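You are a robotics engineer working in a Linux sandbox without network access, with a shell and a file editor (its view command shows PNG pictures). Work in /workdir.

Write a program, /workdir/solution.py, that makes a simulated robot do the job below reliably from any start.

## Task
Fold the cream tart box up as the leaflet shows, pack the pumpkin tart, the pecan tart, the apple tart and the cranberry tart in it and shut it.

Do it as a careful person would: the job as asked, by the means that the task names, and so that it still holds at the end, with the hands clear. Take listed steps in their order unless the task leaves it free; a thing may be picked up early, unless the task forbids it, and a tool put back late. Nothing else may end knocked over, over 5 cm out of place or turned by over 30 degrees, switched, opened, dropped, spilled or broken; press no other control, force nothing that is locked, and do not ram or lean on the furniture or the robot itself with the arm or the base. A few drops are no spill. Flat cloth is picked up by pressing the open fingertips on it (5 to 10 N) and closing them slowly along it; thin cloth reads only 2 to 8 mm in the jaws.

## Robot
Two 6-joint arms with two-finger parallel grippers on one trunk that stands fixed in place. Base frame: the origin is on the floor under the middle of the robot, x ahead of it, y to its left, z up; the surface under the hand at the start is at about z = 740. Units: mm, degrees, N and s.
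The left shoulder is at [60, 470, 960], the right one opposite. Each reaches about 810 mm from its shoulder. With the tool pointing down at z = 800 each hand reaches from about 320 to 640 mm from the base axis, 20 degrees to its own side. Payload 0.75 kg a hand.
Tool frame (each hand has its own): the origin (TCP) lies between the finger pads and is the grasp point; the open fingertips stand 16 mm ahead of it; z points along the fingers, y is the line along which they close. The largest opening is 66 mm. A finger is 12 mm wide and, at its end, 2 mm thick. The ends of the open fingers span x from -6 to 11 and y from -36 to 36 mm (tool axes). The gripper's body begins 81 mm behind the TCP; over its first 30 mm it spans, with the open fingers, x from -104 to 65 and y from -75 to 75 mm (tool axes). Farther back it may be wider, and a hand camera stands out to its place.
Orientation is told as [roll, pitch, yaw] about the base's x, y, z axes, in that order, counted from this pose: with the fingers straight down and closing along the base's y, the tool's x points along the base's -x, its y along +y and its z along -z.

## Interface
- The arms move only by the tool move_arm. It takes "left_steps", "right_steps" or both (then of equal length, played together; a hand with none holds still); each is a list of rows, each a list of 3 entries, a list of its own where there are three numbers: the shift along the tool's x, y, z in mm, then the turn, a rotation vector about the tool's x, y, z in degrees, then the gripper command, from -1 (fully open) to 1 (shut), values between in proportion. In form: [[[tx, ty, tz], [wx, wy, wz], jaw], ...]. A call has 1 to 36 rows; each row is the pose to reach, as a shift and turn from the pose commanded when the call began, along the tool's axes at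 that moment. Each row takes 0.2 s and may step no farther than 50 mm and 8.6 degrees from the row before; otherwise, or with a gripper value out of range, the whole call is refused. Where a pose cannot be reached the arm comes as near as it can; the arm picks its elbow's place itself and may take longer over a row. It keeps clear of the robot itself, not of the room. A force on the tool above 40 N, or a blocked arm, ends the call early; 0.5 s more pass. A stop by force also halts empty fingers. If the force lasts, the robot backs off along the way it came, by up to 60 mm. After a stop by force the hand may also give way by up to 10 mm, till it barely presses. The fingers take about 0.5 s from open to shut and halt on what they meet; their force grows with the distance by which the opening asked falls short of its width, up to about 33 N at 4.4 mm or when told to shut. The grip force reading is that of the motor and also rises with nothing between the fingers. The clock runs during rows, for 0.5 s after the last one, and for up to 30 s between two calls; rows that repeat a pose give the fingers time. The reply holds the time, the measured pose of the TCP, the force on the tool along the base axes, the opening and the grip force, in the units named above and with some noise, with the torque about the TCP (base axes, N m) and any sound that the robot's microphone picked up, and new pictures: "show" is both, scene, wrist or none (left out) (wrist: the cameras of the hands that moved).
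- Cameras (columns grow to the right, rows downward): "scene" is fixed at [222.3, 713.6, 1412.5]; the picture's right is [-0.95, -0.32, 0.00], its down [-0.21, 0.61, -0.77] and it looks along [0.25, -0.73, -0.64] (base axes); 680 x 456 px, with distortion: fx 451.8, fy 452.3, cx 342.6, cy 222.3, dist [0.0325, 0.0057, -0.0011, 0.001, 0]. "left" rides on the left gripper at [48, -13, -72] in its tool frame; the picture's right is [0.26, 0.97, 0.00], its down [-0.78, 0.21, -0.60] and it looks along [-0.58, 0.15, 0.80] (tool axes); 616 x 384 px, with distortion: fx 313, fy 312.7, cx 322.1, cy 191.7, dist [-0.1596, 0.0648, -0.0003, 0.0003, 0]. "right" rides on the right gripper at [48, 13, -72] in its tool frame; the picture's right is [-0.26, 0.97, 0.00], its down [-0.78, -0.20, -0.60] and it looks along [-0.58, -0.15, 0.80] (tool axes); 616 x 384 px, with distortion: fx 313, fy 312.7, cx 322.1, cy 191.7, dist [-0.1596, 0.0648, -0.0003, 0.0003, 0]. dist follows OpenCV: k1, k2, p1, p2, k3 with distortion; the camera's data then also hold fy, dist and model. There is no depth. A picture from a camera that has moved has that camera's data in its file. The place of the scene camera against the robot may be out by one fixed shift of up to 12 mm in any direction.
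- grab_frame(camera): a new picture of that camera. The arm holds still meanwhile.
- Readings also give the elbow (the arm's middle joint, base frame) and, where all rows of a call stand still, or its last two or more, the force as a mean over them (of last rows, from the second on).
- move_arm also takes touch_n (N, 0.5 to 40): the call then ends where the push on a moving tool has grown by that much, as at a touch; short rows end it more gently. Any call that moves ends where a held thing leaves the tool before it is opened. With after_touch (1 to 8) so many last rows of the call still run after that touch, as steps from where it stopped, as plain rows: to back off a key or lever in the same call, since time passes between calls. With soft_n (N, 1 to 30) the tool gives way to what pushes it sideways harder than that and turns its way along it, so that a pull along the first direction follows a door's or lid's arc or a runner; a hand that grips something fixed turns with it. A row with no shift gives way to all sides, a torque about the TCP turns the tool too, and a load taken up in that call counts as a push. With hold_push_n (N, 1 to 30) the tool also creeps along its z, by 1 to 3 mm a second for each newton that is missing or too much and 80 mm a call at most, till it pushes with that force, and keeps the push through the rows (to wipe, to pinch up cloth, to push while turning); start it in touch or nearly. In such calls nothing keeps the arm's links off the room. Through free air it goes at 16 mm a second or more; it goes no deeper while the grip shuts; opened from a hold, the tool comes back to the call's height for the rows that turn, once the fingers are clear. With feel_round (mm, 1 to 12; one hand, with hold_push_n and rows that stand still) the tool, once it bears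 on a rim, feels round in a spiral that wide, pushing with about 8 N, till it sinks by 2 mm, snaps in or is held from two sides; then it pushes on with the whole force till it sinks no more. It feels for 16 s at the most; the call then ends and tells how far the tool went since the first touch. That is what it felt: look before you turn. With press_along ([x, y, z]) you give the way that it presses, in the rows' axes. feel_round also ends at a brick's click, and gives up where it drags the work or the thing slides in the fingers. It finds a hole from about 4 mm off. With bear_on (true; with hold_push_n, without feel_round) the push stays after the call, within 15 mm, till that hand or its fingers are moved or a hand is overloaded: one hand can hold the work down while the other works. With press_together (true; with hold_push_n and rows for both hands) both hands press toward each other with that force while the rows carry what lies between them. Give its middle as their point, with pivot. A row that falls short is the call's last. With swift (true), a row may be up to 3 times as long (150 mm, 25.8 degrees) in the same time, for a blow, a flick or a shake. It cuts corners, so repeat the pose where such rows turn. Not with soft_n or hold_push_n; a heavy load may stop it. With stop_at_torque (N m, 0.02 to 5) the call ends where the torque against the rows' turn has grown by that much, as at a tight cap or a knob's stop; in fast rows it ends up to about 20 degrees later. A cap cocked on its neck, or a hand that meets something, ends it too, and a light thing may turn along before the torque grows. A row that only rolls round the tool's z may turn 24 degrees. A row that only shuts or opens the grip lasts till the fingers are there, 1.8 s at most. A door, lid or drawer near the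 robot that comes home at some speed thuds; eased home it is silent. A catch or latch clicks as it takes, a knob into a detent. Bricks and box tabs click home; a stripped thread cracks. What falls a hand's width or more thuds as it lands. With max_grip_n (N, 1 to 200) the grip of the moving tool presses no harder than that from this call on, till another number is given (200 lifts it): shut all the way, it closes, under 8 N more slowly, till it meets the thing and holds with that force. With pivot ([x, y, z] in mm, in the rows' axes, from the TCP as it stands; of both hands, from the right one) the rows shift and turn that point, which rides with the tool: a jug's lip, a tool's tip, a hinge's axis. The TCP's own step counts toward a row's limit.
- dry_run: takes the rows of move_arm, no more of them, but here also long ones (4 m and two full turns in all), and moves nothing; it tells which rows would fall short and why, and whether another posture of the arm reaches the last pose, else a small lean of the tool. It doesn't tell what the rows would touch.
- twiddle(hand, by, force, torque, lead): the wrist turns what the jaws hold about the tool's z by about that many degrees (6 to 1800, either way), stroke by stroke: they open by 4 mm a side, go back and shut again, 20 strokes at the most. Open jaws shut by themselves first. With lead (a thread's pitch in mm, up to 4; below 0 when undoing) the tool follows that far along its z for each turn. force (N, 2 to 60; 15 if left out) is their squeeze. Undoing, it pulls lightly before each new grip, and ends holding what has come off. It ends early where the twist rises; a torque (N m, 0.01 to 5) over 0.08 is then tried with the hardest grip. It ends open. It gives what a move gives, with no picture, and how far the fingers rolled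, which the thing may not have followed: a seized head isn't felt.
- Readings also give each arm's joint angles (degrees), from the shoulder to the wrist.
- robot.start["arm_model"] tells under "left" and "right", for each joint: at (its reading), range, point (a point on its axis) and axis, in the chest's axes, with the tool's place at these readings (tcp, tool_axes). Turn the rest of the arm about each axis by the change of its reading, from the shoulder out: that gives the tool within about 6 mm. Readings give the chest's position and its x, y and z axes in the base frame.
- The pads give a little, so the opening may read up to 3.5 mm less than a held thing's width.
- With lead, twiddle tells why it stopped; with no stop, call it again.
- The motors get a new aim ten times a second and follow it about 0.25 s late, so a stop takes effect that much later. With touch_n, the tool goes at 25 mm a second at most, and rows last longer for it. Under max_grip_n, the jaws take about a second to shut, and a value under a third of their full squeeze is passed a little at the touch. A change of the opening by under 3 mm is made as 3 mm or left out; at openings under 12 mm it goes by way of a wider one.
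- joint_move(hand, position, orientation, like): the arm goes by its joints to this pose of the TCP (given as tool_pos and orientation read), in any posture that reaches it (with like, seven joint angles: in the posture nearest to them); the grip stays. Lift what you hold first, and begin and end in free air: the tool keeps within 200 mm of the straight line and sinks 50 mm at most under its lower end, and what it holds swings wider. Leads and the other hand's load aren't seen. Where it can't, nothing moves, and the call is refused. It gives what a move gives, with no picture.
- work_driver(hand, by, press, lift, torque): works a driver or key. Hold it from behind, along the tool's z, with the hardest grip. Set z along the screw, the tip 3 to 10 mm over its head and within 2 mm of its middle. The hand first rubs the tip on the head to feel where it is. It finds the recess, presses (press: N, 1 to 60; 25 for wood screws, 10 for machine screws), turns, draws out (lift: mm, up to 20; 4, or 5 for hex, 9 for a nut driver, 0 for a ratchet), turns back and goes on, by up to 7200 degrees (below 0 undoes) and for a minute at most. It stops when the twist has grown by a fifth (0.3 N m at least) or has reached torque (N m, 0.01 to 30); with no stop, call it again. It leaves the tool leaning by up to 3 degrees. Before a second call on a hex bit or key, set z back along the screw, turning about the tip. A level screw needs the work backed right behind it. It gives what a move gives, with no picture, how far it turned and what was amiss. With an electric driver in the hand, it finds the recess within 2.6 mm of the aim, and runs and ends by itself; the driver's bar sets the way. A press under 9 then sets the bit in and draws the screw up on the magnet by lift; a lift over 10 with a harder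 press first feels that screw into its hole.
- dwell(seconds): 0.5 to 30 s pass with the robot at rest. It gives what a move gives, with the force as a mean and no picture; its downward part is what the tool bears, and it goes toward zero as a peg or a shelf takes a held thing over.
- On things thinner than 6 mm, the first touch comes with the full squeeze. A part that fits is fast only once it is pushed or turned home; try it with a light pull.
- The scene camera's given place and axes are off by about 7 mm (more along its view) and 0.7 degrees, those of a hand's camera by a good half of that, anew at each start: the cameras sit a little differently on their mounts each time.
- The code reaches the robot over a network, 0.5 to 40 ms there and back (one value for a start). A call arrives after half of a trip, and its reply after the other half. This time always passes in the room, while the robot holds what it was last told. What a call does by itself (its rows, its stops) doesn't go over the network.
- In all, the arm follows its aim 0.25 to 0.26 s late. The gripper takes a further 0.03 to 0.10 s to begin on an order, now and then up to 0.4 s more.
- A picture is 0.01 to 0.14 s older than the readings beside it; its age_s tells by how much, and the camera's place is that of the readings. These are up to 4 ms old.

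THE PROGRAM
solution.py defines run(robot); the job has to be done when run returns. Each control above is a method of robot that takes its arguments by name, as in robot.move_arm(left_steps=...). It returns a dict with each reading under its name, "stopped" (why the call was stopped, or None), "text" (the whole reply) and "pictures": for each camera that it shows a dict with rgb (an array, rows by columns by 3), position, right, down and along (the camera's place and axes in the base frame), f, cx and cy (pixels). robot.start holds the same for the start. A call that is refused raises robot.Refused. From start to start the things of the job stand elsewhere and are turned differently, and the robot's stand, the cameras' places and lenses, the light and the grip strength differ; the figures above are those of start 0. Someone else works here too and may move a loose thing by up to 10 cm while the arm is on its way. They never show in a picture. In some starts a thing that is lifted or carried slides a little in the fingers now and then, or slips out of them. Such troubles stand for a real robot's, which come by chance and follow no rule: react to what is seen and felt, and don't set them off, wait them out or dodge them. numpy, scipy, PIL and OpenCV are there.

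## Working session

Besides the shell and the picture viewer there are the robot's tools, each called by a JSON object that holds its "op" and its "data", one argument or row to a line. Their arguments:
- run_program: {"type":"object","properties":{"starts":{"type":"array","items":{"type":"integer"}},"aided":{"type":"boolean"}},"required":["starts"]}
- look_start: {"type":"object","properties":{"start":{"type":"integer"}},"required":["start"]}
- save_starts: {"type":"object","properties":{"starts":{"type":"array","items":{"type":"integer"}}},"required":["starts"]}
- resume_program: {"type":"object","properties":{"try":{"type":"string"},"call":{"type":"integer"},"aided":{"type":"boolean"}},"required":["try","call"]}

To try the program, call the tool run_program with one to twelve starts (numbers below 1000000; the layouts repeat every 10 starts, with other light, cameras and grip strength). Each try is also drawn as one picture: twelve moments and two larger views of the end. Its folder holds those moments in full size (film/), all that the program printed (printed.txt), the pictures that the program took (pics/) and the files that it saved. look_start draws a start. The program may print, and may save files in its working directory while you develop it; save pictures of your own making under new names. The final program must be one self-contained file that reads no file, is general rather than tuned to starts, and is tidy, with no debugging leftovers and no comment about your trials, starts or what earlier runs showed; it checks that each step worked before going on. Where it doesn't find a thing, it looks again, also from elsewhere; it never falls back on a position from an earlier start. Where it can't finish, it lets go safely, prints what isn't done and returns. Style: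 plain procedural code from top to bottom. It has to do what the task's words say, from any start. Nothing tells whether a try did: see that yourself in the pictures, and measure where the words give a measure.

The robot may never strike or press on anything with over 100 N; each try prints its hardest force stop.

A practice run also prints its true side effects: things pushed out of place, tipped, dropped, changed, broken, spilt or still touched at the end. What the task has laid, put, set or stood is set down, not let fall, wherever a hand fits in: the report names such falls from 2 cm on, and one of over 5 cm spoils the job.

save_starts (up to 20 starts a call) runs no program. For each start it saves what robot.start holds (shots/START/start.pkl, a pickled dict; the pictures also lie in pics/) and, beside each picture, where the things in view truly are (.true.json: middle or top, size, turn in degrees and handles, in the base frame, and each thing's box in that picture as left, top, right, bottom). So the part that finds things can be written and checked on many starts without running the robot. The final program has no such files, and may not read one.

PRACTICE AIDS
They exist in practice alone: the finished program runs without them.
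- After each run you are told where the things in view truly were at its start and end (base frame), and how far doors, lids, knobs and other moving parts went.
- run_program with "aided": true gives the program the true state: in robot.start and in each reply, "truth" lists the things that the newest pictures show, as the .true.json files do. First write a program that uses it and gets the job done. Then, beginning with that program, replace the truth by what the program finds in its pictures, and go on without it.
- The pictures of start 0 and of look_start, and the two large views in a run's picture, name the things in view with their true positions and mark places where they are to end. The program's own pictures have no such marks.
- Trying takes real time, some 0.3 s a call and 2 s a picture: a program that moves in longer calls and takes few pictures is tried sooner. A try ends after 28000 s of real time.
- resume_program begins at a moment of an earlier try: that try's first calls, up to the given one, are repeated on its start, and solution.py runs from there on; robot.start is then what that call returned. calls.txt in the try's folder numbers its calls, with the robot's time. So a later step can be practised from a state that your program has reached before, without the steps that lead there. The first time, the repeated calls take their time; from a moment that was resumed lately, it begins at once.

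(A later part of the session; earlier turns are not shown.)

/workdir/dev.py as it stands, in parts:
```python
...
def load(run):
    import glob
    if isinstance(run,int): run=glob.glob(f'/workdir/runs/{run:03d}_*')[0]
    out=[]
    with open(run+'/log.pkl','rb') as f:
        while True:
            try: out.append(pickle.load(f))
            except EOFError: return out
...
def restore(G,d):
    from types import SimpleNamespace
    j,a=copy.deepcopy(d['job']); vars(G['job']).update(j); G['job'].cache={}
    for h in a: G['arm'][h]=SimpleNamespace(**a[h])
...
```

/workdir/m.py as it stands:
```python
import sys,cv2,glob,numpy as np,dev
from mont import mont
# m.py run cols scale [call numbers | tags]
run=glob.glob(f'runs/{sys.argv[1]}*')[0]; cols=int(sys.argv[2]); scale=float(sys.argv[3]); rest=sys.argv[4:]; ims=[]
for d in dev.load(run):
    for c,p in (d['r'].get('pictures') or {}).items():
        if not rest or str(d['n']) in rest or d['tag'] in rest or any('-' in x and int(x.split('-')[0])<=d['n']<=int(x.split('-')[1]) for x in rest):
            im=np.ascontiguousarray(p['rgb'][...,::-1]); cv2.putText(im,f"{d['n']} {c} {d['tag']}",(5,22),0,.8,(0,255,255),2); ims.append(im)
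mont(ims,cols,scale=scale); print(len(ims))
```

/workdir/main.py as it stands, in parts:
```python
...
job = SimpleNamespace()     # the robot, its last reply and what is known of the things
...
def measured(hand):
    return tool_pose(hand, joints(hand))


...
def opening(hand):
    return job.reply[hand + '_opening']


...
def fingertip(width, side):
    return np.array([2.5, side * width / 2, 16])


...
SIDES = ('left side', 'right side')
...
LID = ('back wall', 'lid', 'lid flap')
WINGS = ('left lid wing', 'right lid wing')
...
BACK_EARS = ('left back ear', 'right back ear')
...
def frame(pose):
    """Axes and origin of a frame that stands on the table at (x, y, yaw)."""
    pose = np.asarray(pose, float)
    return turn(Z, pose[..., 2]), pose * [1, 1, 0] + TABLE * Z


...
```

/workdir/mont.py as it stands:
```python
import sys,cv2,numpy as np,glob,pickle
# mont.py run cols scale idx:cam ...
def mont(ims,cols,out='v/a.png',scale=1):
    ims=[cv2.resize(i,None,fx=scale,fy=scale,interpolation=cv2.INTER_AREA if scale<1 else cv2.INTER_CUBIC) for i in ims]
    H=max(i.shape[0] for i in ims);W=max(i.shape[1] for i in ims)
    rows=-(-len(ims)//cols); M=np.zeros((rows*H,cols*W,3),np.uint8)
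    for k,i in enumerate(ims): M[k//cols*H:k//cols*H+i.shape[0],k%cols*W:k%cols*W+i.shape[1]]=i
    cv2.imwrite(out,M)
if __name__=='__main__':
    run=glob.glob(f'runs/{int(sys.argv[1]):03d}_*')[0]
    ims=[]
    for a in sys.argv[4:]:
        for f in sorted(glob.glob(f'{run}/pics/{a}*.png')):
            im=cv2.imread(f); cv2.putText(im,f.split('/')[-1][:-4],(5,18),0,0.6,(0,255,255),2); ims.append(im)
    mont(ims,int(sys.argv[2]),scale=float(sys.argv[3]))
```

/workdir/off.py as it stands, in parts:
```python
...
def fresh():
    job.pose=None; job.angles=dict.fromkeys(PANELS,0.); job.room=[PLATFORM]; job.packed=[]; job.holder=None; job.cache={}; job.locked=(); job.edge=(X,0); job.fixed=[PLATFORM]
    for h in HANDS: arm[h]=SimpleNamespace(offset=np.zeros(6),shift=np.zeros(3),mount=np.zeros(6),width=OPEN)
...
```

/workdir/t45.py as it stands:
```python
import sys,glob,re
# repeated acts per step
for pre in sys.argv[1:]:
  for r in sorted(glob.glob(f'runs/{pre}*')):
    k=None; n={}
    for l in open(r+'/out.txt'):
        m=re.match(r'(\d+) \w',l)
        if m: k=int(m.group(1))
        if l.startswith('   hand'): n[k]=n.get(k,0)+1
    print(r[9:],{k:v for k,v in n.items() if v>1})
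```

```bash
cd /workdir && cat t31.py | head -30; python t31.py 090_start60 981 1020 | cut -c1-200; python m.py 090_start60 3 0.75 981-1060
```

```text
from off import *
import sys
# t31.py run a b : fingertips in the true box frame at the end of each call
np.set_printoptions(precision=0,suppress=True,linewidth=200)
fresh(); L=dev.load(glob.glob(f'runs/{sys.argv[1]}*')[0]); dev.restore(vars(M),[d for d in L if d['tag']=='surveyed'][0]); a,b=int(sys.argv[2]),int(sys.argv[3])
for d in L:
    if 'job' in d: dev.restore(vars(M),d)
    if 'left_tool_pos' in d['r']: job.reply=d['r']
    kw=d.get('kw',{}); h=kw.get('hand') or ('left' if 'left_steps' in kw else 'right' if 'right_steps' in kw else None)
    if a<=d['n']<=b and h:
        Q,t=frame(job.pose); P,R=measured(h); w=opening(h)
        print(d['n'],h[0],len(kw.get(h+'_steps',[])),*sorted([((P+R@fingertip(w,s)-t)@Q) for s in (1,-1)],key=lambda v:v[1]),'F',job.reply[h+'_force']@Q,'w %.1f'%w,'z',np.round(R[:,2]@Q*100),job.reply['stopped'] or '')
982 l 0 [155. 350. 224.] [128. 367. 167.] F [-3.  1.  1.] w 65.5 z [ 76. -45. -48.] 
983 l 0 [ -0. 286. 126.] [  0. 313.  66.] F [-2. -1.  2.] w 65.5 z [  1. -91. -41.] 
984 r 0 [  -9. -124.   83.] [ -9. -78. 130.] F [ 2.  2. -2.] w 65.9 z [  0.  71. -71.] 
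987 l 1 [ -0. 300.  95.] [ -0. 300.  95.] F [-3. -0.  1.] w 0.0 z [ -0. -91. -41.] 
988 r 1 [  -8. -102.  107.] [  -8. -102.  107.] F [ 2.  2. -1.] w 0.0 z [  0.  71. -71.] 
989 r 4 [ -9. -59.  62.] [ -9. -59.  62.] F [-1. -2.  0.] w 0.0 z [ -0.  71. -71.] 
990 r 7 [ -9. -60.  49.] [ -9. -60.  49.] F [ 3.  5. 17.] w 0.0 z [  0.  70. -71.] 
991 l 4 [ -1. 253.  69.] [ -1. 253.  69.] F [-2.  1.  2.] w 0.0 z [ -0. -91. -40.] 
992 l 20 [ -0.  44. 176.] [ -0.  44. 176.] F [-4.  4.  1.] w 0.0 z [  0. -91. -41.] 
995 l 20 [ -0. 147.  79.] [ -0. 173.  21.] F [-2.  1.  2.] w 63.1 z [  0. -91. -41.] 
996 l 6 [ -1. 117.  94.] [ -1. 142.  37.] F [ 0.  1. -3.] w 62.9 z [ -0. -91. -41.] 
997 l 5 [ -2.  89. 101.] [ -2. 114.  43.] F [-3.  3.  2.] w 63.1 z [ -0. -91. -40.] 
998 l 4 [ -3.  64. 101.] [-3. 90. 43.] F [-2.  2.  2.] w 63.1 z [ -1. -92. -40.] 
999 l 3 [-4. 53. 96.] [-4. 79. 38.] F [-4.  5.  4.] w 63.4 z [ -1. -91. -41.] 
1000 l 4 [-3. 46. 91.] [-3. 80. 38.] F [-1.  7.  0.] w 62.9 z [ -1. -84. -55.] 
1001 l 3 [-0. 45. 90.] [ 1. 84. 41.] F [-5. 10.  3.] w 62.7 z [  0. -78. -63.] 
1002 l 3 [ 1. 43. 90.] [ 3. 85. 47.] F [-7. 12. 10.] w 59.7 z [  1. -72. -69.] 
1003 r 7 [-10. -66.  64.] [-10. -66.  64.] F [ 2.  3. -2.] w 0.0 z [  0.  71. -70.] 
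1004 r 8 [  -9. -116.  131.] [  -9. -116.  131.] F [ 0.  1. -2.] w 0.0 z [ -0.  71. -71.] 
1005 l 3 [ 3. 35. 89.] [ 4. 79. 52.] F [-4.  6. 12.] w 58.0 z [  1. -64. -77.] 
1006 r 16 [  8. -86. 128.] [  7. -28. 138.] F [ -8. -14.   9.] w 58.8 z [  1.  17. -99.] 
1007 r 7 [  7. -92.  95.] [  8. -41. 104.] F [ 1. -3.  5.] w 51.4 z [  1.  17. -98.] 
1008 r 4 [  3. -83.  86.] [  3. -37. 102.] F [ 3.  2. -2.] w 48.4 z [  0.  33. -94.] 
1009 r 5 [  1. -73.  79.] [  1. -37. 101.] F [ 4.  1. -1.] w 42.0 z [ -0.  52. -85.] 
1010 r 4 [  0. -66.  74.] [ -0. -37.  99.] F [ 0. -2.  1.] w 38.7 z [  0.  65. -76.] 
1011 r 2 [ -0. -68.  65.] [ -0. -40.  88.] F [ 0. -1.  2.] w 35.8 z [ -0.  64. -77.] 
1012 r 3 [  1. -73.  61.] [  1. -45.  78.] F [-3. -5. -0.] w 32.2 z [ -0.  52. -86.] 
1013 r 6 [  1. -95.  65.] [  0. -45.  79.] F [-4. -5.  0.] w 52.3 z [ -0.  25. -97.] 
1014 r 3 [  5. -98.  56.] [  5. -47.  70.] F [-1. -5.  5.] w 52.4 z [  0.  26. -97.] 
1015 r 4 [  7. -95.  48.] [  7. -45.  62.] F [-1. -5. 17.] w 51.7 z [  1.  28. -96.] 
1016 r 5 [  7. -94.  47.] [  7. -45.  62.] F [-1. -5. 18.] w 51.6 z [  2.  28. -96.] 
1019 l 4 [  1.  67. 109.] [  1. 112.  73.] F [ 3. -4. -3.] w 57.2 z [  0. -63. -78.] 
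1020 r 3 [  5. -92.  47.] [  5. -42.  61.] F [-1. -1. -0.] w 52.4 z [  1.  28. -96.] 
13
```

View /workdir/v/a.png

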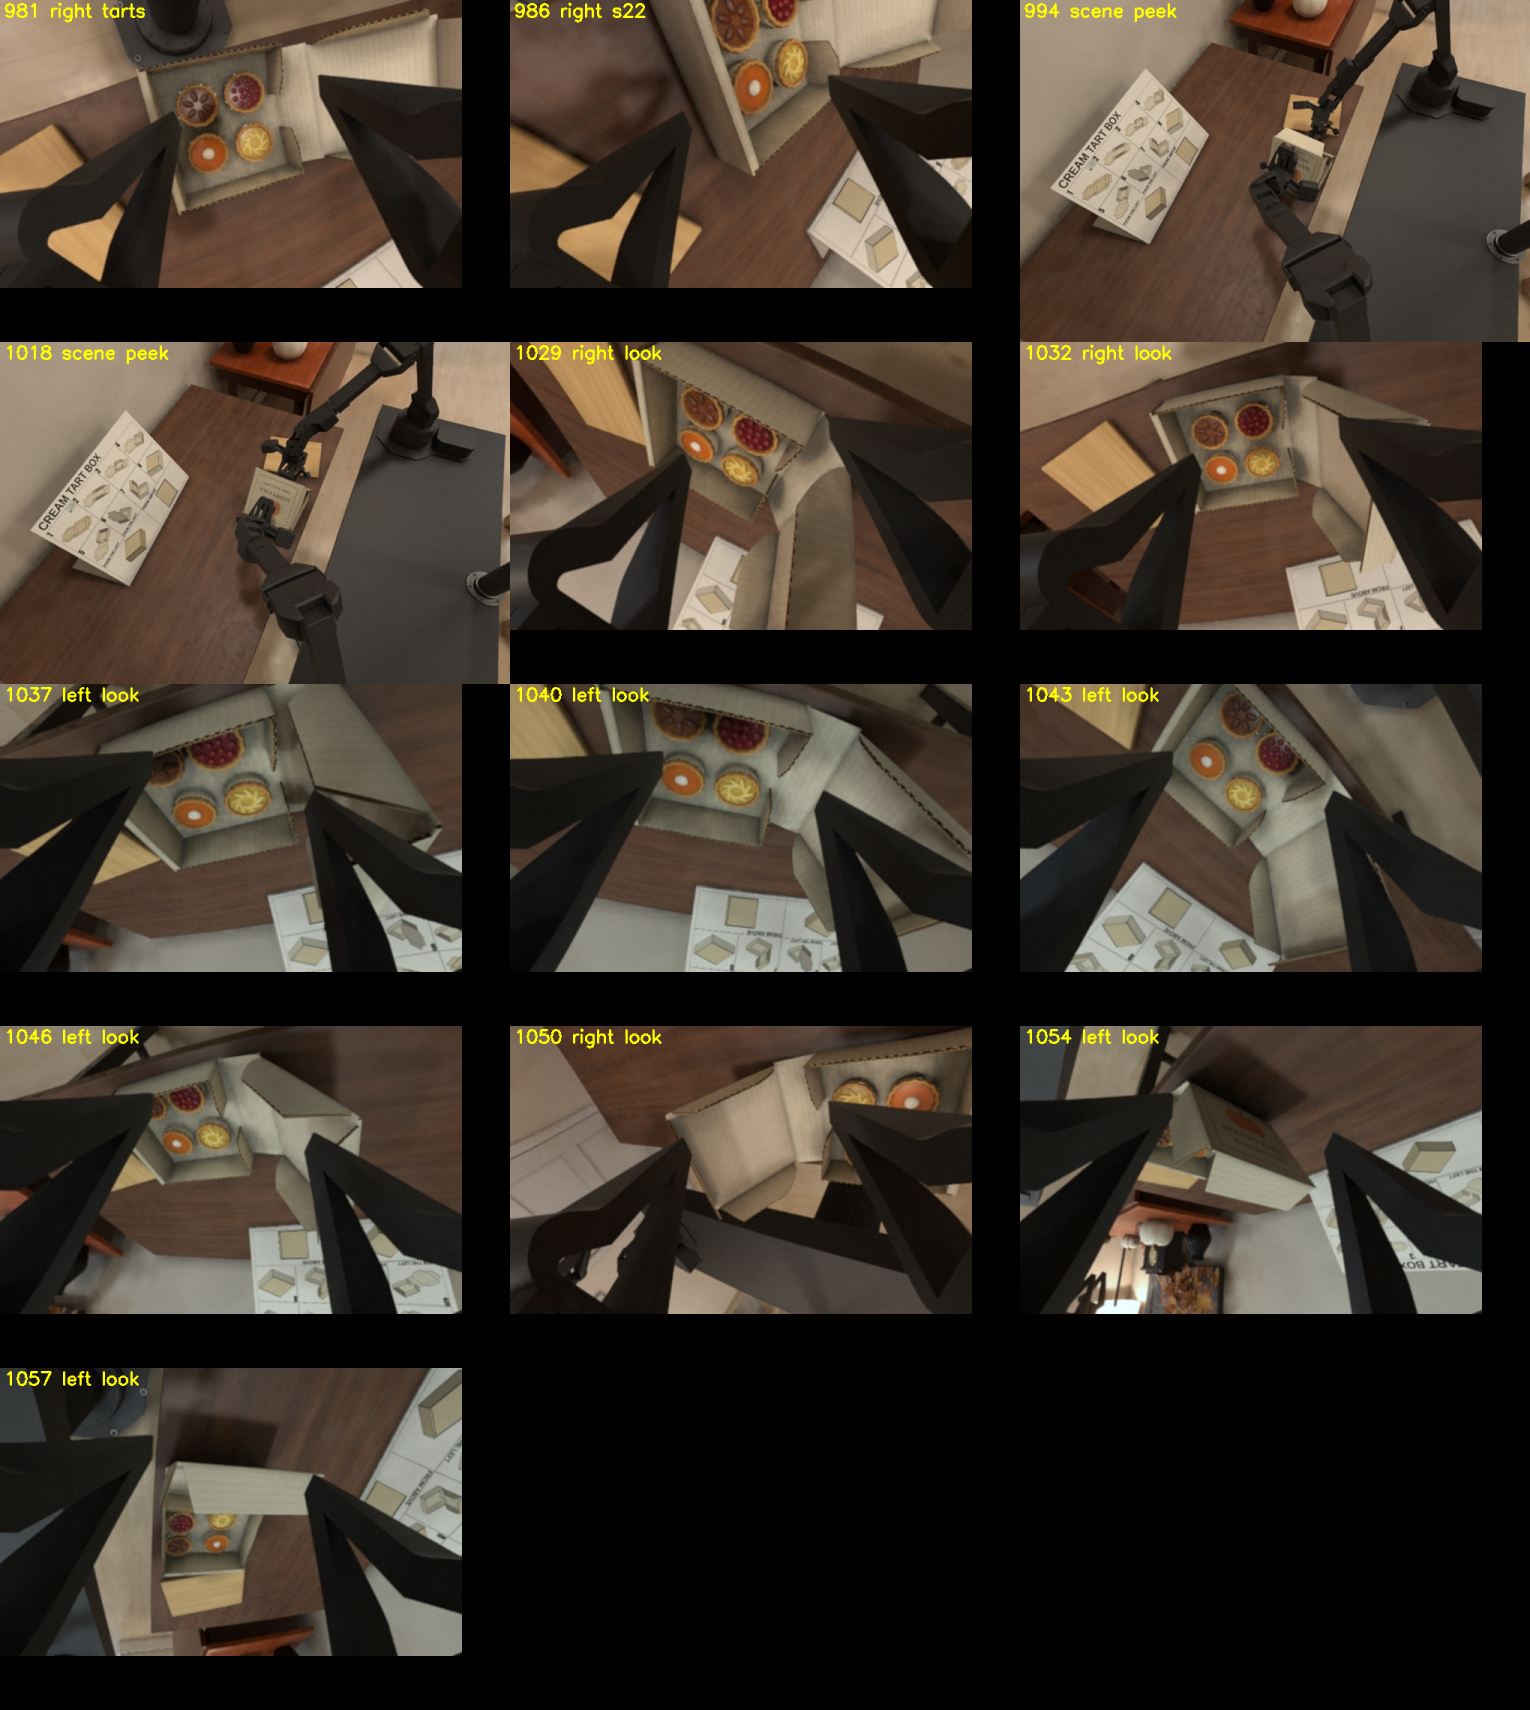

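```bash
cd /workdir && cat > t46.py <<'E'
from off import *
import sys
# t46.py prefixes : rear hand during shut attempts
np.set_printoptions(precision=0,suppress=True,linewidth=220)
for pre in sys.argv[1:]:
  for run in sorted(glob.glob(f'runs/{pre}*')):
    fresh(); L=dev.load(run)
    s=[d for d in L if d['tag']=='surveyed']
    if not s: continue
    dev.restore(vars(M),s[0]); rows=[]; things={}; far=None; on=False; head=''
    def flush():
        global rows
        if rows: print(run[5:],head); print('    ',' | '.join(rows))
        rows=[]
    for d in L:
        if 'job' in d: dev.restore(vars(M),d)
        if 'left_tool_pos' in d['r']: job.reply=d['r']
        for t in d['r'].get('truth') or []: things[t['name']]=t
        if d['tag'] not in ('s22','s20') and d['tag']!='peek':
            flush(); on=False; far=None; continue
        if d['tag']=='s20' and pre>='090': continue
        kw=d.get('kw',{}); h=kw.get('hand') or ('left' if 'left_steps' in kw else 'right' if 'right_steps' in kw else None)
        if not h: continue
        Q,t=frame(job.pose); P,R=measured(h); w=opening(h)
        tips=sorted([((P+R@fingertip(w,s)-t)@Q) for s in (1,-1)],key=lambda v:v[1])
        if not on:
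            on=True; head=' '.join(f"{''.join(x[0] for x in n.split()).upper()} {things['cream tart box '+n]['now']:.0f}" for n in LID+WINGS+BACK_EARS+SIDES if 'cream tart box '+n in things)
        if w>50 and 20<tips[0][1]<70 and tips[0][2]<105 and (R[:,2]@Q)[1]<-.5:
            rows.append(f"{tips[0][1:]} {tips[1][1:]} F{job.reply[h+'_force']@Q}")
    flush()
E
python t46.py 090 089 2>&1 | sed -e 's/\. */ /g; s/  */ /g' | cut -c1-260
```

```text
090_start60 BW 22 L 12 LF 69 LLW 86 RLW 89 LBE 98 RBE 92 LS 91 RS 91
 [ 64 101 ] [90 43 ] F[-2 2 2 ] | [53 96 ] [79 38 ] F[-4 5 4 ] | [46 91 ] [80 38 ] F[-1 7 0 ] | [45 90 ] [84 41 ] F[-5 10 3 ] | [43 90 ] [85 47 ] F[-7 12 10 ] | [35 89 ] [79 52 ] F[-4 6 12 ]
090_start60 BW 28 L 46 LF 86 LLW 75 RLW 89 LBE 99 RBE 93 LS 92 RS 91
 [67 98 ] [93 40 ] F[-3 4 2 ] | [56 94 ] [82 36 ] F[-3 8 3 ] | [49 90 ] [83 37 ] F[-3 10 1 ] | [46 87 ] [84 41 ] F[-2 8 2 ] | [44 87 ] [86 44 ] F[-5 13 10 ] | [34 87 ] [78 49 ] F[-4 5 12 ]
090_start61 BW 23 L 9 LF 70 LLW 94 RLW 87 LBE 91 RBE 90 LS 90 RS 89
 [ 64 101 ] [89 43 ] F[-2 3 2 ] | [55 95 ] [81 38 ] F[-5 7 5 ] | [47 89 ] [81 36 ] F[ 1 4 -2 ] | [43 84 ] [81 37 ] F[-1 5 -0 ] | [40 80 ] [82 37 ] F[0 1 0 ] | [37 74 ] [82 38 ] F[-2 2 2 ]
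090_start62 BW 23 L 10 LF 65 LLW 94 RLW 94 LBE 90 RBE 90 LS 90 RS 89
 [ 65 100 ] [90 42 ] F[-3 3 2 ] | [57 95 ] [83 37 ] F[-5 8 4 ] | [48 88 ] [83 35 ] F[-1 5 -2 ] | [43 84 ] [83 35 ] F[-0 4 -2 ] | [41 79 ] [83 36 ] F[-1 0 1 ] | [38 74 ] [83 38 ] F[-3 3 2 ]
090_start63 BW 23 L 10 LF 69 LLW 93 RLW 88 LBE 90 RBE 90 LS 90 RS 89
 [ 66 100 ] [92 42 ] F[-2 4 2 ] | [55 95 ] [81 37 ] F[-3 6 4 ] | [46 89 ] [81 36 ] F[ 1 4 -2 ] | [42 85 ] [82 36 ] F[ 0 4 -2 ] | [40 80 ] [82 37 ] F[-1 1 1 ] | [37 74 ] [82 38 ] F[-1 3 3 ]
090_start64 BW 22 L 11 LF 68 LLW 93 RLW 88 LBE 91 RBE 91 LS 91 RS 90
 [ 66 100 ] [92 42 ] F[-3 4 3 ] | [55 95 ] [82 37 ] F[-2 7 4 ] | [46 89 ] [82 36 ] F[ 0 4 -2 ] | [42 85 ] [82 36 ] F[-0 2 -1 ] | [40 81 ] [82 37 ] F[0 1 0 ] | [38 75 ] [83 38 ] F[-2 2 4 ]
090_start65 BW 24 L 9 LF 65 LLW 93 RLW 94 LBE 90 RBE 90 LS 91 RS 90
 [ 69 101 ] [95 44 ] F[-2 3 2 ] | [56 95 ] [83 37 ] F[-3 9 4 ] | [48 90 ] [83 37 ] F[-0 3 -3 ] | [44 85 ] [83 37 ] F[ 0 4 -2 ] | [42 81 ] [83 38 ] F[1 1 0 ] | [39 74 ] [83 38 ] F[-1 1 2 ]
090_start66 BW 22 L 8 LF 65 LLW 94 RLW 95 LBE 90 RBE 90 LS 90 RS 90
 [ 68 101 ] [94 43 ] F[-1 3 2 ] | [56 95 ] [82 38 ] F[-3 8 3 ] | [48 89 ] [82 36 ] F[ 1 4 -2 ] | [42 85 ] [83 36 ] F[-0 4 -2 ] | [41 82 ] [83 38 ] F[0 1 0 ] | [38 75 ] [84 38 ] F[-2 3 4 ]
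090_start67 BW 22 L 10 LF 69 LLW 85 RLW 88 LBE 91 RBE 91 LS 89 RS 90
 [62 99 ] [88 41 ] F[-3 2 2 ] | [54 95 ] [81 36 ] F[-5 6 3 ] | [46 89 ] [81 36 ] F[ 2 5 -1 ] | [42 84 ] [80 38 ] F[ 0 4 -2 ] | [39 80 ] [80 37 ] F[ 1 1 -0 ] | [36 73 ] [81 37 ] F[-0 1 1 ]
090_start68 BW 21 L 9 LF 66 LLW 92 RLW 94 LBE 92 RBE 91 LS 89 RS 89
 [ 67 101 ] [92 43 ] F[-1 3 2 ] | [55 96 ] [81 39 ] F[-1 5 2 ] | [46 89 ] [81 37 ] F[ 0 3 -2 ] | [42 85 ] [82 36 ] F[ 0 3 -3 ] | [40 81 ] [82 37 ] F[0 1 1 ] | [38 73 ] [83 37 ] F[ 0 -0 -1 ]
090_start69 BW 24 L 8 LF 65 LLW 93 RLW 94 LBE 90 RBE 90 LS 91 RS 91
 [ 67 100 ] [92 42 ] F[-2 3 3 ] | [55 96 ] [81 38 ] F[-4 7 4 ] | [47 89 ] [81 36 ] F[ 1 4 -1 ] | [42 85 ] [82 36 ] F[ 1 3 -1 ] | [40 81 ] [82 38 ] F[-0 1 0 ] | [37 74 ] [82 38 ] F[-2 2 4 ]
090_start73 BW 21 L 9 LF 70 LLW 93 RLW 94 LBE 91 RBE 90 LS 92 RS 92
 [ 66 100 ] [92 43 ] F[-2 4 2 ] | [56 96 ] [82 38 ] F[-2 7 4 ] | [47 88 ] [82 35 ] F[ 1 5 -2 ] | [42 84 ] [82 35 ] F[-0 3 -3 ] | [41 80 ] [83 37 ] F[ 0 1 -0 ] | [38 74 ] [82 38 ] F[-2 3 2 ]
090_start78 BW 21 L 11 LF 69 LLW 94 RLW 86 LBE 90 RBE 90 LS 91 RS 90
 [ 66 100 ] [91 42 ] F[-3 3 2 ] | [54 96 ] [80 38 ] F[-3 5 2 ] | [46 89 ] [81 36 ] F[ 0 4 -2 ] | [41 84 ] [81 35 ] F[-0 3 -1 ] | [39 80 ] [81 37 ] F[-0 0 1 ] | [37 73 ] [82 37 ] F[-0 0 -1 ]
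089_start40 BW 24 L 9 LF 65 LLW 93 RLW 94 LBE 88 RBE 90 LS 90 RS 89
 [ 65 100 ] [90 43 ] F[-3 3 2 ] | [55 96 ] [81 38 ] F[-4 8 4 ] | [47 89 ] [81 36 ] F[ 2 4 -3 ] | [43 83 ] [81 37 ] F[ 0 4 -1 ] | [40 79 ] [82 36 ] F[0 1 0 ] | [37 75 ] [81 39 ] F[-3 2 2 ]
089_start41 BW 23 L 10 LF 65 LLW 86 RLW 84 LBE 91 RBE 89 LS 90 RS 89
 [62 99 ] [88 42 ] F[-3 2 2 ] | [56 95 ] [82 38 ] F[-5 7 4 ] | [48 88 ] [82 36 ] F[ 1 5 -2 ] | [42 84 ] [82 36 ] F[-1 4 -1 ] | [40 79 ] [82 37 ] F[0 1 0 ] | [40 69 ] [86 32 ] F[ 1 1 -3 ]
089_start42 BW 22 L 11 LF 65 LLW 93 RLW 85 LBE 89 RBE 88 LS 90 RS 89
 [ 64 100 ] [89 42 ] F[-3 2 3 ] | [56 94 ] [82 37 ] F[-4 9 4 ] | [47 86 ] [82 34 ] F[-1 5 -2 ] | [42 83 ] [82 35 ] F[-1 4 -2 ] | [40 78 ] [82 36 ] F[-1 1 -0 ] | [37 73 ] [83 36 ] F[-1 1 2 ]
089_start44 BW 24 L 10 LF 68 LLW 85 RLW 86 LBE 92 RBE 91 LS 90 RS 89
 [67 99 ] [93 42 ] F[-2 4 3 ] | [56 96 ] [82 39 ] F[-2 5 3 ] | [47 90 ] [82 37 ] F[ 1 3 -2 ] | [42 85 ] [83 37 ] F[ 0 2 -2 ] | [40 81 ] [82 38 ] F[-1 1 -1 ] | [37 75 ] [82 39 ] F[-1 3 4 ]
089_start45 BW 24 L 8 LF 65 LLW 94 RLW 95 LBE 91 RBE 86 LS 89 RS 89
 [ 68 100 ] [94 42 ] F[-2 3 3 ] | [56 96 ] [83 37 ] F[-2 9 4 ] | [48 90 ] [83 37 ] F[-0 5 -3 ] | [43 85 ] [83 36 ] F[ 0 3 -2 ] | [41 81 ] [83 37 ] F[0 2 1 ] | [38 74 ] [83 38 ] F[-1 1 2 ]
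089_start46 BW 25 L 8 LF 68 LLW 94 RLW 85 LBE 90 RBE 88 LS 90 RS 89
 [ 69 101 ] [95 43 ] F[-1 4 2 ] | [56 96 ] [83 37 ] F[-2 9 5 ] | [48 89 ] [83 36 ] F[-0 5 -3 ] | [43 85 ] [83 37 ] F[-0 3 -2 ] | [41 81 ] [83 38 ] F[ 0 1 -1 ] | [38 75 ] [83 38 ] F[-2 3 3 ]
089_start47 BW 22 L 11 LF 65 LLW 86 RLW 95 LBE 91 RBE 89 LS 89 RS 89
 [ 62 100 ] [88 42 ] F[-4 3 2 ] | [56 95 ] [82 37 ] F[-5 7 5 ] | [47 88 ] [82 36 ] F[ 1 5 -2 ] | [42 84 ] [82 36 ] F[ 1 4 -0 ] | [40 79 ] [82 36 ] F[-0 2 -1 ] | [37 74 ] [82 38 ] F[ 1 0 -0 ]
089_start56 BW 24 L 10 LF 65 LLW 94 RLW 84 LBE 89 RBE 90 LS 89 RS 89
 [ 69 101 ] [95 43 ] F[-1 4 2 ] | [56 97 ] [83 38 ] F[-3 9 3 ] | [48 89 ] [83 36 ] F[ 0 5 -2 ] | [43 85 ] [83 36 ] F[ 0 3 -2 ] | [41 81 ] [83 38 ] F[-0 1 -0 ] | [38 74 ] [83 38 ] F[-1 2 4 ]
```

```bash
cd /workdir && cat src/b_box.py && python t45.py 090 | cut -c1-200; grep -h "LLW\|RLW" runs/090*/out.txt | grep look | grep -o "[LR]LW [0-9]*/[0-9]*" | tr '\n' ';'
```

```text
# ---------------------------------------------------------------- the box

SIDES = ('left side', 'right side')
FRONT = ('front wall', 'wall top', 'inner wall')
LID = ('back wall', 'lid', 'lid flap')
WINGS = ('left lid wing', 'right lid wing')
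FRONT_EARS = ('left front ear', 'right front ear')
BACK_EARS = ('left back ear', 'right back ear')
CARD = 1.5                  # half the card's thickness


def cut_blank():
    """The panels of the flat blank: x runs across it, y toward the lid, from the middle of the floor."""
    panels = {}

    def add(name, parent, hinge, outward, outline):
        outline = np.array([(x, y, 0.0) for x, y in outline])
        if np.cross(outline, np.roll(outline, -1, 0))[:, 2].sum() < 0:
            outline = outline[::-1]
        panels[name] = SimpleNamespace(parent=parent, hinge=np.array([*hinge, 0.0]), outline=outline,
                                       outward=np.array([*outward, 0.0]), axis=np.cross([*outward, 0.0], Z))

    def both(half):
        return half + [(-x, y) for x, y in half[::-1]]

    add('floor', None, (0, 0), (0, 1), both([(81.5, -81.5), (81.5, 81.5)]))
    add('front wall', 'floor', (0, -81.5), (0, -1), both([(82.7, -81.5), (82.7, -132.5)]))
    add('wall top', 'front wall', (0, -132.5), (0, -1), both([(78.5, -132.5), (78.5, -138.7)]))
    add('inner wall', 'wall top', (0, -138.7), (0, -1), both([(78.5, -138.7), (75.6, -187.2)]))
    add('back wall', 'floor', (0, 81.5), (0, 1), both([(81.4, 81.5), (81.4, 134)]))
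    add('lid', 'back wall', (0, 134), (0, 1), both([(77.7, 134), (77.7, 286)]))
    add('lid flap', 'lid', (0, 286), (0, 1), both([(72.5, 286), (60.5, 328.9)]))
    side = ((81.5, -78), (132.2, -78), (132.2, 78), (81.5, 78))
    ear = ((84.5, 78), (130.3, 78), (130.3, 117.1), (120.3, 137.2), (84.5, 137.2))
    wing = ((77.7, 139.5), (85.8, 141.6), (94.9, 147.6), (106.3, 161.2), (119.8, 186.2), (119.9, 262.7), (77.7, 279.4))
    for s, name in ((-1, 'left'), (1, 'right')):
        add(f'{name} side', 'floor', (s * 81.5, 0), (s, 0), [(s * x, y) for x, y in side])
        for t, end in ((-1, 'front'), (1, 'back')):
            add(f'{name} {end} ear', f'{name} side', (s * 107, t * 78), (0, t), [(s * x, t * y) for x, y in ear])
        add(f'{name} lid wing', 'lid', (s * 77.7, 215), (s, 0), [(s * x, y) for x, y in wing])
    return panels


PANELS = cut_blank()


def folded(angles):
    """For each panel, the turn and shift that take it from the flat blank to its place in the box's frame."""
    places = {'floor': (np.eye(3), CARD * Z)}
    for name, panel in list(PANELS.items())[1:]:
        R, t = places[panel.parent]
        Q = turn(panel.axis, angles[name])
        places[name] = (R @ Q, t + R @ (panel.hinge - Q @ panel.hinge))
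    return places


def panel_blocks(angles, without=()):
    return [block(R, t, PANELS[name].outline.min(0) - CARD * Z, PANELS[name].outline.max(0) + CARD * Z)
            for name, (R, t) in folded(angles).items() if name not in without]


def frame(pose):
    """Axes and origin of a frame that stands on the table at (x, y, yaw)."""
    pose = np.asarray(pose, float)
    return turn(Z, pose[..., 2]), pose * [1, 1, 0] + TABLE * Z


def box_blocks():
    if job.pose is None:
        return []
    Q, t = frame(job.pose)
    return [(Q @ R, t + Q @ middle, half) for R, middle, half in panel_blocks(job.angles)]
start60 {10: 2, 14: 2, 22: 4}
start61 {15: 2}
start62 {15: 2, 16: 2}
start63 {15: 2}
start64 {11: 3, 15: 2}
start65 {10: 2, 15: 2, 16: 2}
start66 {10: 2, 15: 2, 16: 2}
start67 {}
start68 {11: 2, 15: 3, 16: 2}
start69 {12: 4, 15: 2, 16: 2, 17: 2}
start73 {12: 4, 15: 2, 16: 2}
start78 {15: 2}
LLW 87/86;RLW 89/89;LLW 83/75;LLW 75/75;LLW 75/62;LLW 87/86;LLW 95/94;RLW 88/87;RLW 84/88;LLW 87/87;LLW 94/94;RLW 87/84;RLW 96/94;LLW 85/86;LLW 94/93;RLW 88/88;LLW 87/86;LLW 94/93;RLW 89/88;LLW 85/85;LLW 94/93;RLW 86/84;RLW 95/94;LLW 85/84;LLW 94/94;RLW 84/83;RLW 96/95;LLW 87/85;RLW 89/88;LLW 84/84;LLW 93/92;RLW 86/85;RLW 96/94;LLW 86/85;LLW 94/93;RLW 85/84;RLW 95/94;LLW 87/86;LLW 94/93;RLW 87/86;RLW 95/94;LLW 85/85;LLW 95/94;RLW 88/86;
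```

```bash
cd /workdir && for s in 61 62 63 64 65 66 67 68 69 73 78; do echo "== $s"; sed -n '/^22 /,$p' runs/090_start$s/out.txt | grep -v "hand \|calls" | cut -c1-150; done; sed -n '/^15 /,/^17 /p' runs/090_start62/out.txt | cut -c1-150
```

```text
== 61
22 shut the lid n 893 t 1382
      hold [-3.1 -1.1 -0. ] BW 86 L 24 n 906
      hold [-3.1 -3.1 -1. ] WT 91 IW 88 BW 90 L 91 LF 89 n 930
   look 2 [379.8 -51.9  -6.1] err [1.9 0.3 0.8] BW 89/88 L 91/92 LF 67/88! RLW 84/88 n 945
DONE clicks 2
== 62
22 shut the lid n 852 t 1347
      hold [ 1.6 -1.2  0.1] BW 86 L 25 n 865
      hold [ 2.6 -5.2  0.1] WT 90 IW 89 BW 90 L 92 LF 88 n 889
   look 4 [377.4 -57.   -6. ] err [-0.5  2.2 -0.5] BW 90/88 L 91/92 LF 74/88! n 911
DONE clicks 2
== 63
22 shut the lid n 828 t 1264
      hold [-0.8 -2.   0.8] BW 86 L 24 n 841
      hold [-0.8 -3.   0.8] BW 90 L 92 LF 88 n 865
   look 4 [377.2 -55.7   6.7] err [ 0.6 -0.2 -0.9] BW 88/87 L 90/89 LF 86/90 LBE 86/89 n 887
DONE clicks 2
== 64
22 shut the lid n 991 t 1567
      hold [-2.  -1.1 -0.6] BW 85 L 26 n 1004
      hold [-1.  -2.1 -0.6] WT 91 IW 88 BW 90 L 93 LF 87 n 1028
   look 3 [376.4 -53.4   6.2] err [ 1.9 -0.5  0.8] BW 89/88 L 93/93 LF 73/87! n 1047
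DONE clicks 2
== 65
22 shut the lid n 1102 t 1647
      hold [ 0.4 -1.5  0.1] BW 86 L 24 n 1115
      hold [ 1.4 -2.5  0.1] WT 92 IW 87 BW 90 L 92 LF 88 n 1139
   look 4 [377.3  23.   17.5] err [-0.4  0.4 -0.1] BW 91/88 L 91/92 LF 86/87 n 1161
DONE clicks 2
== 66
22 shut the lid n 1067 t 1595
      hold [-0.8 -2.5 -0.5] WT 94 IW 86 BW 86 L 24 n 1082
      hold [ 0.2 -3.5 -0.5] WT 94 IW 85 BW 89 L 93 LF 87 n 1106
   look 4 [387.2  -6.9  17.9] err [-0.4  1.7  0. ] BW 90/88 L 92/93 LF 71/86! LBE 87/90 RBE 87/90 n 1129
DONE clicks 2
== 67
22 shut the lid n 900 t 1409
      hold [-1.1 -2.1  0.5] WT 95 IW 85 BW 85 L 25 n 913
      hold [-0.1 -5.1  0.5] WT 95 IW 84 BW 89 L 94 LF 86 n 937
   look 4 [377.9 -30.4 -18.7] err [-0.8  1.8 -0.8] BW 91/89 L 93/94 LF 86/86 n 959
DONE clicks 2
== 68
22 shut the lid n 1053 t 1620
      hold [-4.5 -2.5 -0.1] WT 91 IW 88 BW 87 L 23 n 1068
      hold [-3.6 -4.6 -1.1] WT 92 IW 87 BW 89 L 94 LF 86 n 1092
   look 4 [395.8  43.   14.2] err [2.4 0.4 0.7] BW 88/88 L 94/93 LF 86/86 n 1113
DONE clicks 2
== 69
22 shut the lid n 998 t 1500
      hold [ 2.  -2.6 -0. ] WT 91 IW 88 BW 86 L 23 n 1011
      hold [ 2.  -3.6 -0. ] WT 94 IW 85 BW 90 L 91 LF 89 n 1035
   look 4 [358.8 -59.    6.2] err [ 1.8  0.6 -0.2] BW 88/87 L 92/91 LF 86/88 LBE 85/90! n 1057
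DONE clicks 2
== 73
22 shut the lid n 959 t 1445
      hold [ 0.9 -0.5  0.9] WT 94 IW 85 L 24 n 973
      hold [ 2.  -2.5  0.9] WT 95 IW 84 BW 89 L 92 LF 88 n 997
   look 5 [378.7 -52.3   6.7] err [-1.5  0.4 -1.1] BW 89/88 L 92/92 LF 69/88! n 1024
DONE clicks 2
== 78
22 shut the lid n 994 t 1547
      hold [-1.2 -1.5  0.5] WT 95 IW 84 BW 85 L 25 n 1010
      hold [-0.2 -3.5 -0.5] WT 95 IW 84 BW 89 L 93 LF 87 n 1034
   look 4 [391.6  16.3   1.9] err [-1.9 -1.2 -0.5] BW 89/88 L 93/93 LF 86/86 LBE 85/90! RBE 86/90! n 1053
DONE clicks 2
15 fold the left lid wing n 547 t 872
   hand left cost 0.0 clear 6 posture 0 n 547
      hold [ 0.4 -3.4  0.4] WT 79 IW 100 LF -37 LLW 158 n 563
      hold [-2.6 -3.4 -0.6] WT 79 IW 100 LF -32 LLW 157 n 567
   look 2 [377.6 -61.4   2.5] err [ 0.7  0.8 -0.1] BW 38/39 LF 1/2 LLW 87/87 n 580
   hand left cost 6.0 clear 12 posture 0 n 580
      hold [ 0.2 -2.8  0.2] WT 79 IW 100 L 7 LF -23 LLW 156 n 595
      hold [-0.8 -2.8 -0.8] WT 79 IW 100 L 6 LF -16 LLW 156 n 599
   look 2 [374.8 -61.5   0.9] err [-1.1  0.7 -0.7] L 11/12 LLW 94/94 n 612
16 fold the right lid wing n 612 t 976
   carry [374.8 -61.5   0.9] [400. -50.  18.] n 612
   look 2 [402.  -48.1  17.6] err [-0.   1.3 -1. ]  n 633
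   hand left cost 0.0 clear 6 posture 0 n 633
      hold [-0.1 -1.4  0.6] WT 79 IW 100 L 4 LF -41 RLW 157 n 647
      hold [-0.1 -1.4 -0.4] WT 79 IW 100 L 4 LF -43 RLW 157 n 651
   look 2 [401.7 -47.   17.8] err [-0.4  1.4 -0.8] LF -24/-19! RLW 87/84 n 664
   hand left cost 0.0 clear 5 posture 0 n 664
      hold [ 2.  -1.8 -0.2] WT 79 IW 100 L 4 LF -39 RLW 157 n 679
      hold [ 2.  -1.8  0.8] WT 79 IW 100 L 5 LF -39 RLW 157 n 683
   look 2 [403.  -45.9  18. ] err [-0.   1.5 -0.5] RLW 96/94 n 698
17 fold the lid flap n 698 t 1111
```

```bash
cd /workdir && sed -n '/^6 /,/^13 /p' runs/090_start60/out.txt | cut -c1-170 | grep -v tips; echo; sed -n '/^12 /,/^13 /p' runs/090_start69/out.txt | grep -v tips| cut -c1-170; echo;  sed -n '/^12 /,/^13 /p' runs/090_start73/out.txt | grep -v tips| cut -c1-170; echo; sed -n '/^10 /,/^12 /p' runs/090_start64/out.txt | cut -c1-170; sed -n '/^10 /,/^12 /p' runs/090_start68/out.txt | cut -c1-170
```

```text
6 fold the left back ear n 283 t 459
   carry [378.5   2.1  18.2] [400. 125. -18.] n 283
   look 2 [398.1 125.  -18.1] err [-1.5 -0.7 -0. ]  n 301
   hand left cost 0.0 clear 18 posture 0 n 301
      hold [1.  0.6 0. ] LBE 157 n 316
   look 2 [398.4 125.3 -18.1] err [-1.1 -0.4 -0. ] LBE 90/90 n 330
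7 fold the right back ear n 330 t 545
   hand left cost 0.0 clear 18 posture 0 n 330
      hold [0.1 0.3 0. ] RBE 161 n 344
   look 2 [398.9 126.7 -18.1] err [-0.7 -0.  -0.1] RBE 94/93 n 358
8 stand the left side upright n 358 t 592
   hand right cost 4.0 clear 18 posture 0 n 358
   look 2 [399.2 125.8 -17.9] err [-0.3 -0.9  0.1] LS 92/92 n 385
9 stand the right side upright n 385 t 628
   hand right cost 6.0 clear 18 posture 0 n 385
   look 2 [398.7 126.  -18.2] err [-0.9  0.3 -0.2] RS 92/92 n 412
10 lift the inner wall n 412 t 665
   hand left cost 0.0 clear 8 posture 0 n 412
   look 2 [410.1 135.7 -18.7] err [ 0.5 -1.  -0.7] WT 6/-0 IW -4/0 n 442
   hand left cost 0.0 clear 7 posture 0 n 442
   look 2 [418.8 151.4 -19.8] err [ 0.2 -0.2  0.2] WT 9/1 IW 11/24! n 466
11 fold the front wall n 466 t 754
   carry [418.8 151.4 -19.8] [420. 125.  -6.] n 466
   look 2 [419.1 125.1  -5.6] err [-0.5 -0.6 -0.6]  n 485
   hand right cost 0.0 clear 18 posture 1 n 485
      hold [-0.3  0.2  0.5] WT 90 IW 40 n 502
   look 2 [420.9 126.   -5.5] err [ 1.4  0.3 -0.5] FW 27/24 WT 36/51! IW 37/25 RFE 90/90 n 515
12 roll the inner wall in and lock it n 515 t 841
   carry [420.9 126.   -5.5] [380. -50.   6.] n 515
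   look 2 [380.8 -49.4   6.3] err [ 0.4 -0.1 -0.7] FW 28/24! WT 35/51! n 533
   hand right cost 0.0 clear 16 posture 0 n 533
      rolled [0.2 1.5 0.6] FW 90 WT 98 IW 60 n 570
      clicks 0 n 582
      rolled [0.2 2.5 0.6] FW 90 WT 79 IW 100 n 599
      clicks 2 n 608
   look 2 [381.6 -48.    6.4] err [ 1.1  1.3 -0.6] FW 90/90 WT 81/78 IW 97/101 LFE 95/90! LBE 85/84 n 621
13 lift the lid flap n 621 t 969

12 roll the inner wall in and lock it n 400 t 655
   carry [404.5 133.2 -17.1] [360. -25.   6.] n 400
   look 2 [361.8 -23.4   6. ] err [-0.   1.2 -0.5]  n 417
   hand right cost 0.0 clear 18 posture 0 n 417
Trying to roll the inner wall in and lock it: the right arm was stopped: stopped in row 3 (left hand): the force on the tool passed its limit at 40 N (the readings are fr
   look 3 [361.8 -22.1   6.2] err [ 0.1  1.5 -0.3] FW 46/45 LFE 88/88 n 460
   hand right cost 2.0 clear 18 posture 0 n 460
   look 2 [362.6 -21.3   6.4] err [ 0.9  1.3 -0.1] LS 92/92 n 484
   hand right cost 4.0 clear 18 posture 0 n 484
   look 2 [360.5 -23.    5.4] err [ 0.8  1.6 -0.1] RS 91/92 n 510
   hand right cost 2.0 clear 18 posture 0 n 510
      rolled [2.7 1.4 2.2] FW 89 WT 98 IW 61 n 548
      clicks 0 n 560
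      rolled [2.7 1.4 2.2] FW 90 WT 80 IW 99 n 577
      clicks 0 n 581
   look 2 [362.1 -22.1   5.9] err [ 0.3  2.5 -0.5] FW 89/90 WT 86/80 IW 93/99 LFE 94/90! RFE 85/90! n 592
13 lift the lid flap n 592 t 885

12 roll the inner wall in and lock it n 372 t 596
   carry [364.2 133.3 -17.8] [360. -25.   6.] n 372
   look 3 [360.6 -26.4   5.8] err [-0.3  0.6  0. ]  n 394
   hand right cost 0.0 clear 18 posture 0 n 394
Trying to roll the inner wall in and lock it: the right arm was stopped: stopped in row 2 (left hand): the force on the tool passed its limit at 40 N (the readings are fr
   look 4 [360.8 -26.2   5.9] err [-0.  -0.3 -0.8] FW 48/46 WT 61/53 LFE 87/87 n 441
   hand right cost 2.0 clear 18 posture 0 n 441
   look 2 [361.2 -25.2   6.3] err [-0.6  0.7 -0.5] LS 92/92 n 469
   hand right cost 4.0 clear 18 posture 0 n 469
   look 2 [358.8 -26.8   5. ] err [-0.1 -0.8 -0.8] FW 46/42 RS 90/92 n 497
   hand right cost 2.0 clear 18 posture 0 n 497
      rolled [2.6 2.8 1.9] FW 89 WT 98 IW 61 n 534
      clicks 2 n 543
   look 4 [360.1 -23.6   6.1] err [-0.8  1.3 -0.7] FW 90/90 WT 90/79 IW 89/100 LFE 94/90! RFE 96/90! n 563
13 lift the lid flap n 563 t 840

10 lift the inner wall n 409 t 668
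   carry [439.1  -0.1  19.7] [380. -25.  42.] n 409
   look 2 [380.1 -25.4  41.7] err [ 2.3 -0.4  0.2]  n 426
   hand right cost 0.0 clear 11 posture 0 n 426
   look 2 [366.4   2.6  41.3] err [ 2.3 -0.6 -0.1] WT 7/8 LFE 97/97 RS 89/90 RFE 88/86 n 452
11 fold the front wall n 452 t 733
   hand right cost 0.0 clear 18 posture 0 n 452
      hold [-0.6  0.3  0.1] FW 18 WT 43 LFE 93 n 467
   look 4 [365.4   3.1  41.4] err [ 1.4 -0.1 -0. ] FW 43/42 WT 39/37 LFE 93/93 n 488
   hand right cost 0.0 clear 18 posture 0 n 488
      hold [-0.2 -0.6  0.2] FW 14 WT 62 n 502
   look 2 [365.4   3.6  41.4] err [ 1.3  0.4 -0.1] FW 30/28 WT 45/50 IW 8/6 n 514
   hand right cost 2.0 clear 18 posture 0 n 514
      hold [-0.3 -0.7  0.1] FW 0 WT 98 n 529
   look 3 [365.4   3.1  41.3] err [ 1.4 -0.1 -0.1] FW 26/24 WT 55/56 n 544
12 roll the inner wall in and lock it n 544 t 892
10 lift the inner wall n 417 t 644
   carry [321.7 152.5  18. ] [340. 175.  18.] n 417
   look 2 [340.4 174.3  17.5] err [-0.1  0.2 -0. ]  n 434
   hand left cost 2.0 clear 13 posture 0 n 434
   look 2 [340.6 178.7  16.2] err [ 0.  -0.5  0.7] WT 6/0 IW -1/6 n 460
11 fold the front wall n 460 t 712
   hand right cost 2.0 clear 18 posture 1 n 460
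      hold [-0.8  1.8 -0.8] FW 46 WT 19 IW 9 n 476
   look 4 [339.5 179.9  16.4] err [-0.1 -0.2  0.9] FW 47/46 WT 37/19! IW -14/9! LS 77/78 n 497
   hand right cost 2.0 clear 18 posture 0 n 497
      hold [-0.1  1.2 -0.1] FW 4 WT 110 IW 14 LFE 82 n 513
   look 2 [340.3 179.   16.5] err [ 0.7 -1.2  0. ] FW 29/28 WT 70/63 IW 0/9 LS 80/80 LFE 83/82 n 528
12 roll the inner wall in and lock it n 528 t 832
```

```bash
cd /workdir && cat c.py; python c.py 090_start69 417 446 | cut -c1-230; sed -n '/^12 /,/^13 /p' runs/090_start69/out.txt | head -14 | cut -c1-200
```

```text
import dev,numpy as np,sys,glob
# c.py run a b : list calls
L=dev.load(glob.glob(f'runs/{sys.argv[1]}*')[0]); a,b=int(sys.argv[2]),int(sys.argv[3]); f=lambda v:' '.join('%.0f'%x for x in v)
for d in L:
    if not a<=d['n']<=b or d['call']=='mark': continue
    r=d['r']; kw=d['kw']; h=kw.get('hand') or ('left' if 'left_steps' in kw else 'right' if 'right_steps' in kw else None)
    if h: print(d['n'],d['call'][:5],h[0],len(kw.get(h+'_steps',[])),'p',f(r[h+'_tool_pos']),'o',f(r[h+'_orientation']),'F',f(r[h+'_force']),'w %.1f'%r[h+'_opening'],r['stopped'] or '',*[l for l in r['text'].split('\n') if 'heard' in l.lower()])
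    elif d['call']=='grab_frame':
        T={t['name']:t for t in r.get('truth') or []}; bx=T.get('cream tart box'); print(d['n'],'photo',kw['camera'],bx and (f(bx['centre']),bx['yaw']))
417 photo right ('361 -24 742', 6.0)
418 joint r 0 p 375 -128 888 o 15 1 3 F 2 2 2 w 65.7 
419 joint l 0 p 361 22 846 o -41 -0 7 F -2 2 2 w 25.8 
420 move_ l 1 p 362 22 845 o -41 -0 7 F -2 2 1 w 65.7 
422 photo left ('361 -24 742', 6.0)
423 move_ l 4 p 362 22 774 o -40 -0 6 F -1 2 1 w 0.0 
424 move_ l 7 p 361 23 758 o -41 -1 7 F 2 -0 18 w 0.0 
426 photo right ('361 -24 741', 6.0)
427 move_ r 1 p 375 -130 886 o 14 1 3 F 1 -1 2 w 65.7 
428 move_ r 8 p 376 -129 782 o 15 1 3 F 2 1 1 w 65.7 
429 photo scene ('361 -24 741', 6.0)
430 move_ r 2 p 373 -119 780 o 15 1 3 F -3 -3 1 w 65.7 
431 photo scene ('361 -24 741', 6.0)
432 move_ r 4 p 371 -108 801 o 22 1 3 F 4 3 -2 w 65.9 
433 photo scene ('361 -24 741', 6.0)
434 move_ r 4 p 370 -101 812 o 33 1 3 F 6 2 -4 w 65.9 
435 photo scene ('361 -24 741', 6.0)
436 move_ r 4 p 370 -95 818 o 44 2 4 F 2 -2 3 w 65.9 
437 photo scene ('361 -24 741', 6.0)
438 move_ r 3 p 372 -101 813 o 45 2 4 F 1 -1 2 w 47.9 
439 photo scene ('361 -23 741', 6.0)
440 move_ r 3 p 374 -110 808 o 44 2 3 F -1 -3 1 w 23.0 stopped in row 3 (left hand): the force on the tool passed its limit at 40 N (the readings are from after the stop); the commanded pose is now the measured one
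441 move_ r 1 p 374 -110 808 o 44 2 3 F -0 -3 0 w 23.0 
442 move_ r 2 p 375 -110 808 o 44 2 3 F -0 -2 1 w 38.2 
443 move_ r 1 p 375 -112 809 o 44 3 3 F 2 0 -5 w 38.4 
444 move_ r 3 p 374 -125 881 o 44 3 3 F 1 1 -3 w 38.0 
445 move_ l 1 p 361 24 759 o -40 0 7 F -0 -1 1 w 0.0 
446 move_ l 1 p 360 25 761 o -40 0 7 F 3 -2 -4 w 0.0 
12 roll the inner wall in and lock it n 400 t 655
   carry [404.5 133.2 -17.1] [360. -25.   6.] n 400
   look 2 [361.8 -23.4   6. ] err [-0.   1.2 -0.5]  n 417
   hand right cost 0.0 clear 18 posture 0 n 417
      r tips [-131   16] [-68  32] want [-133   15] [-69  31] F [1 1] [-3 18] box [ 0. -1.  1.] FW 32 WT 56 IW 26 LS 88 RS 85 LFE 84 RFE 85 429
      r tips [-121   14] [-58  30] want [-121   15] [-57  31] F [-3  1] [-3 19] box [ 0. -1.  1.] FW 32 WT 56 IW 26 LS 88 RS 85 LFE 84 RFE 85 431
      r tips [-107   32] [-46  56] want [-110   31] [-48  56] F [ 3 -2] [-2 19] box [ 0. -1.  1.] FW 54 WT 56 IW 26 LS 88 RS 85 LFE 86 RFE 85 433
      r tips [-94  38] [-39  74] want [-96  39] [-41  75] F [ 1 -4] [-1 20] box [ 0. -1.  1.] FW 72 WT 56 IW 26 LS 88 RS 85 LFE 88 RFE 87 435
      r tips [-81  41] [-34  87] want [-84  42] [-36  88] F [-2  3] [-1 18] box [ 0. -1.  1.] FW 90 WT 55 IW 26 LS 88 RS 85 LFE 90 RFE 93 437
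      r tips [-82  42] [-47  76] want [-84  42] [-49  75] F [-1  2] [ 0 21] box [1. 0. 1.] FW 90 WT 54 IW 26 LS 88 RS 85 LFE 90 RFE 93 439
Trying to roll the inner wall in and lock it: the right arm was stopped: stopped in row 3 (left hand): the force on the tool passed its limit at 40 N (the readings are from after the stop); the comman
   look 3 [361.8 -22.1   6.2] err [ 0.1  1.5 -0.3] FW 46/45 LFE 88/88 n 460
   hand right cost 2.0 clear 18 posture 0 n 460
   look 2 [362.6 -21.3   6.4] err [ 0.9  1.3 -0.1] LS 92/92 n 484
```

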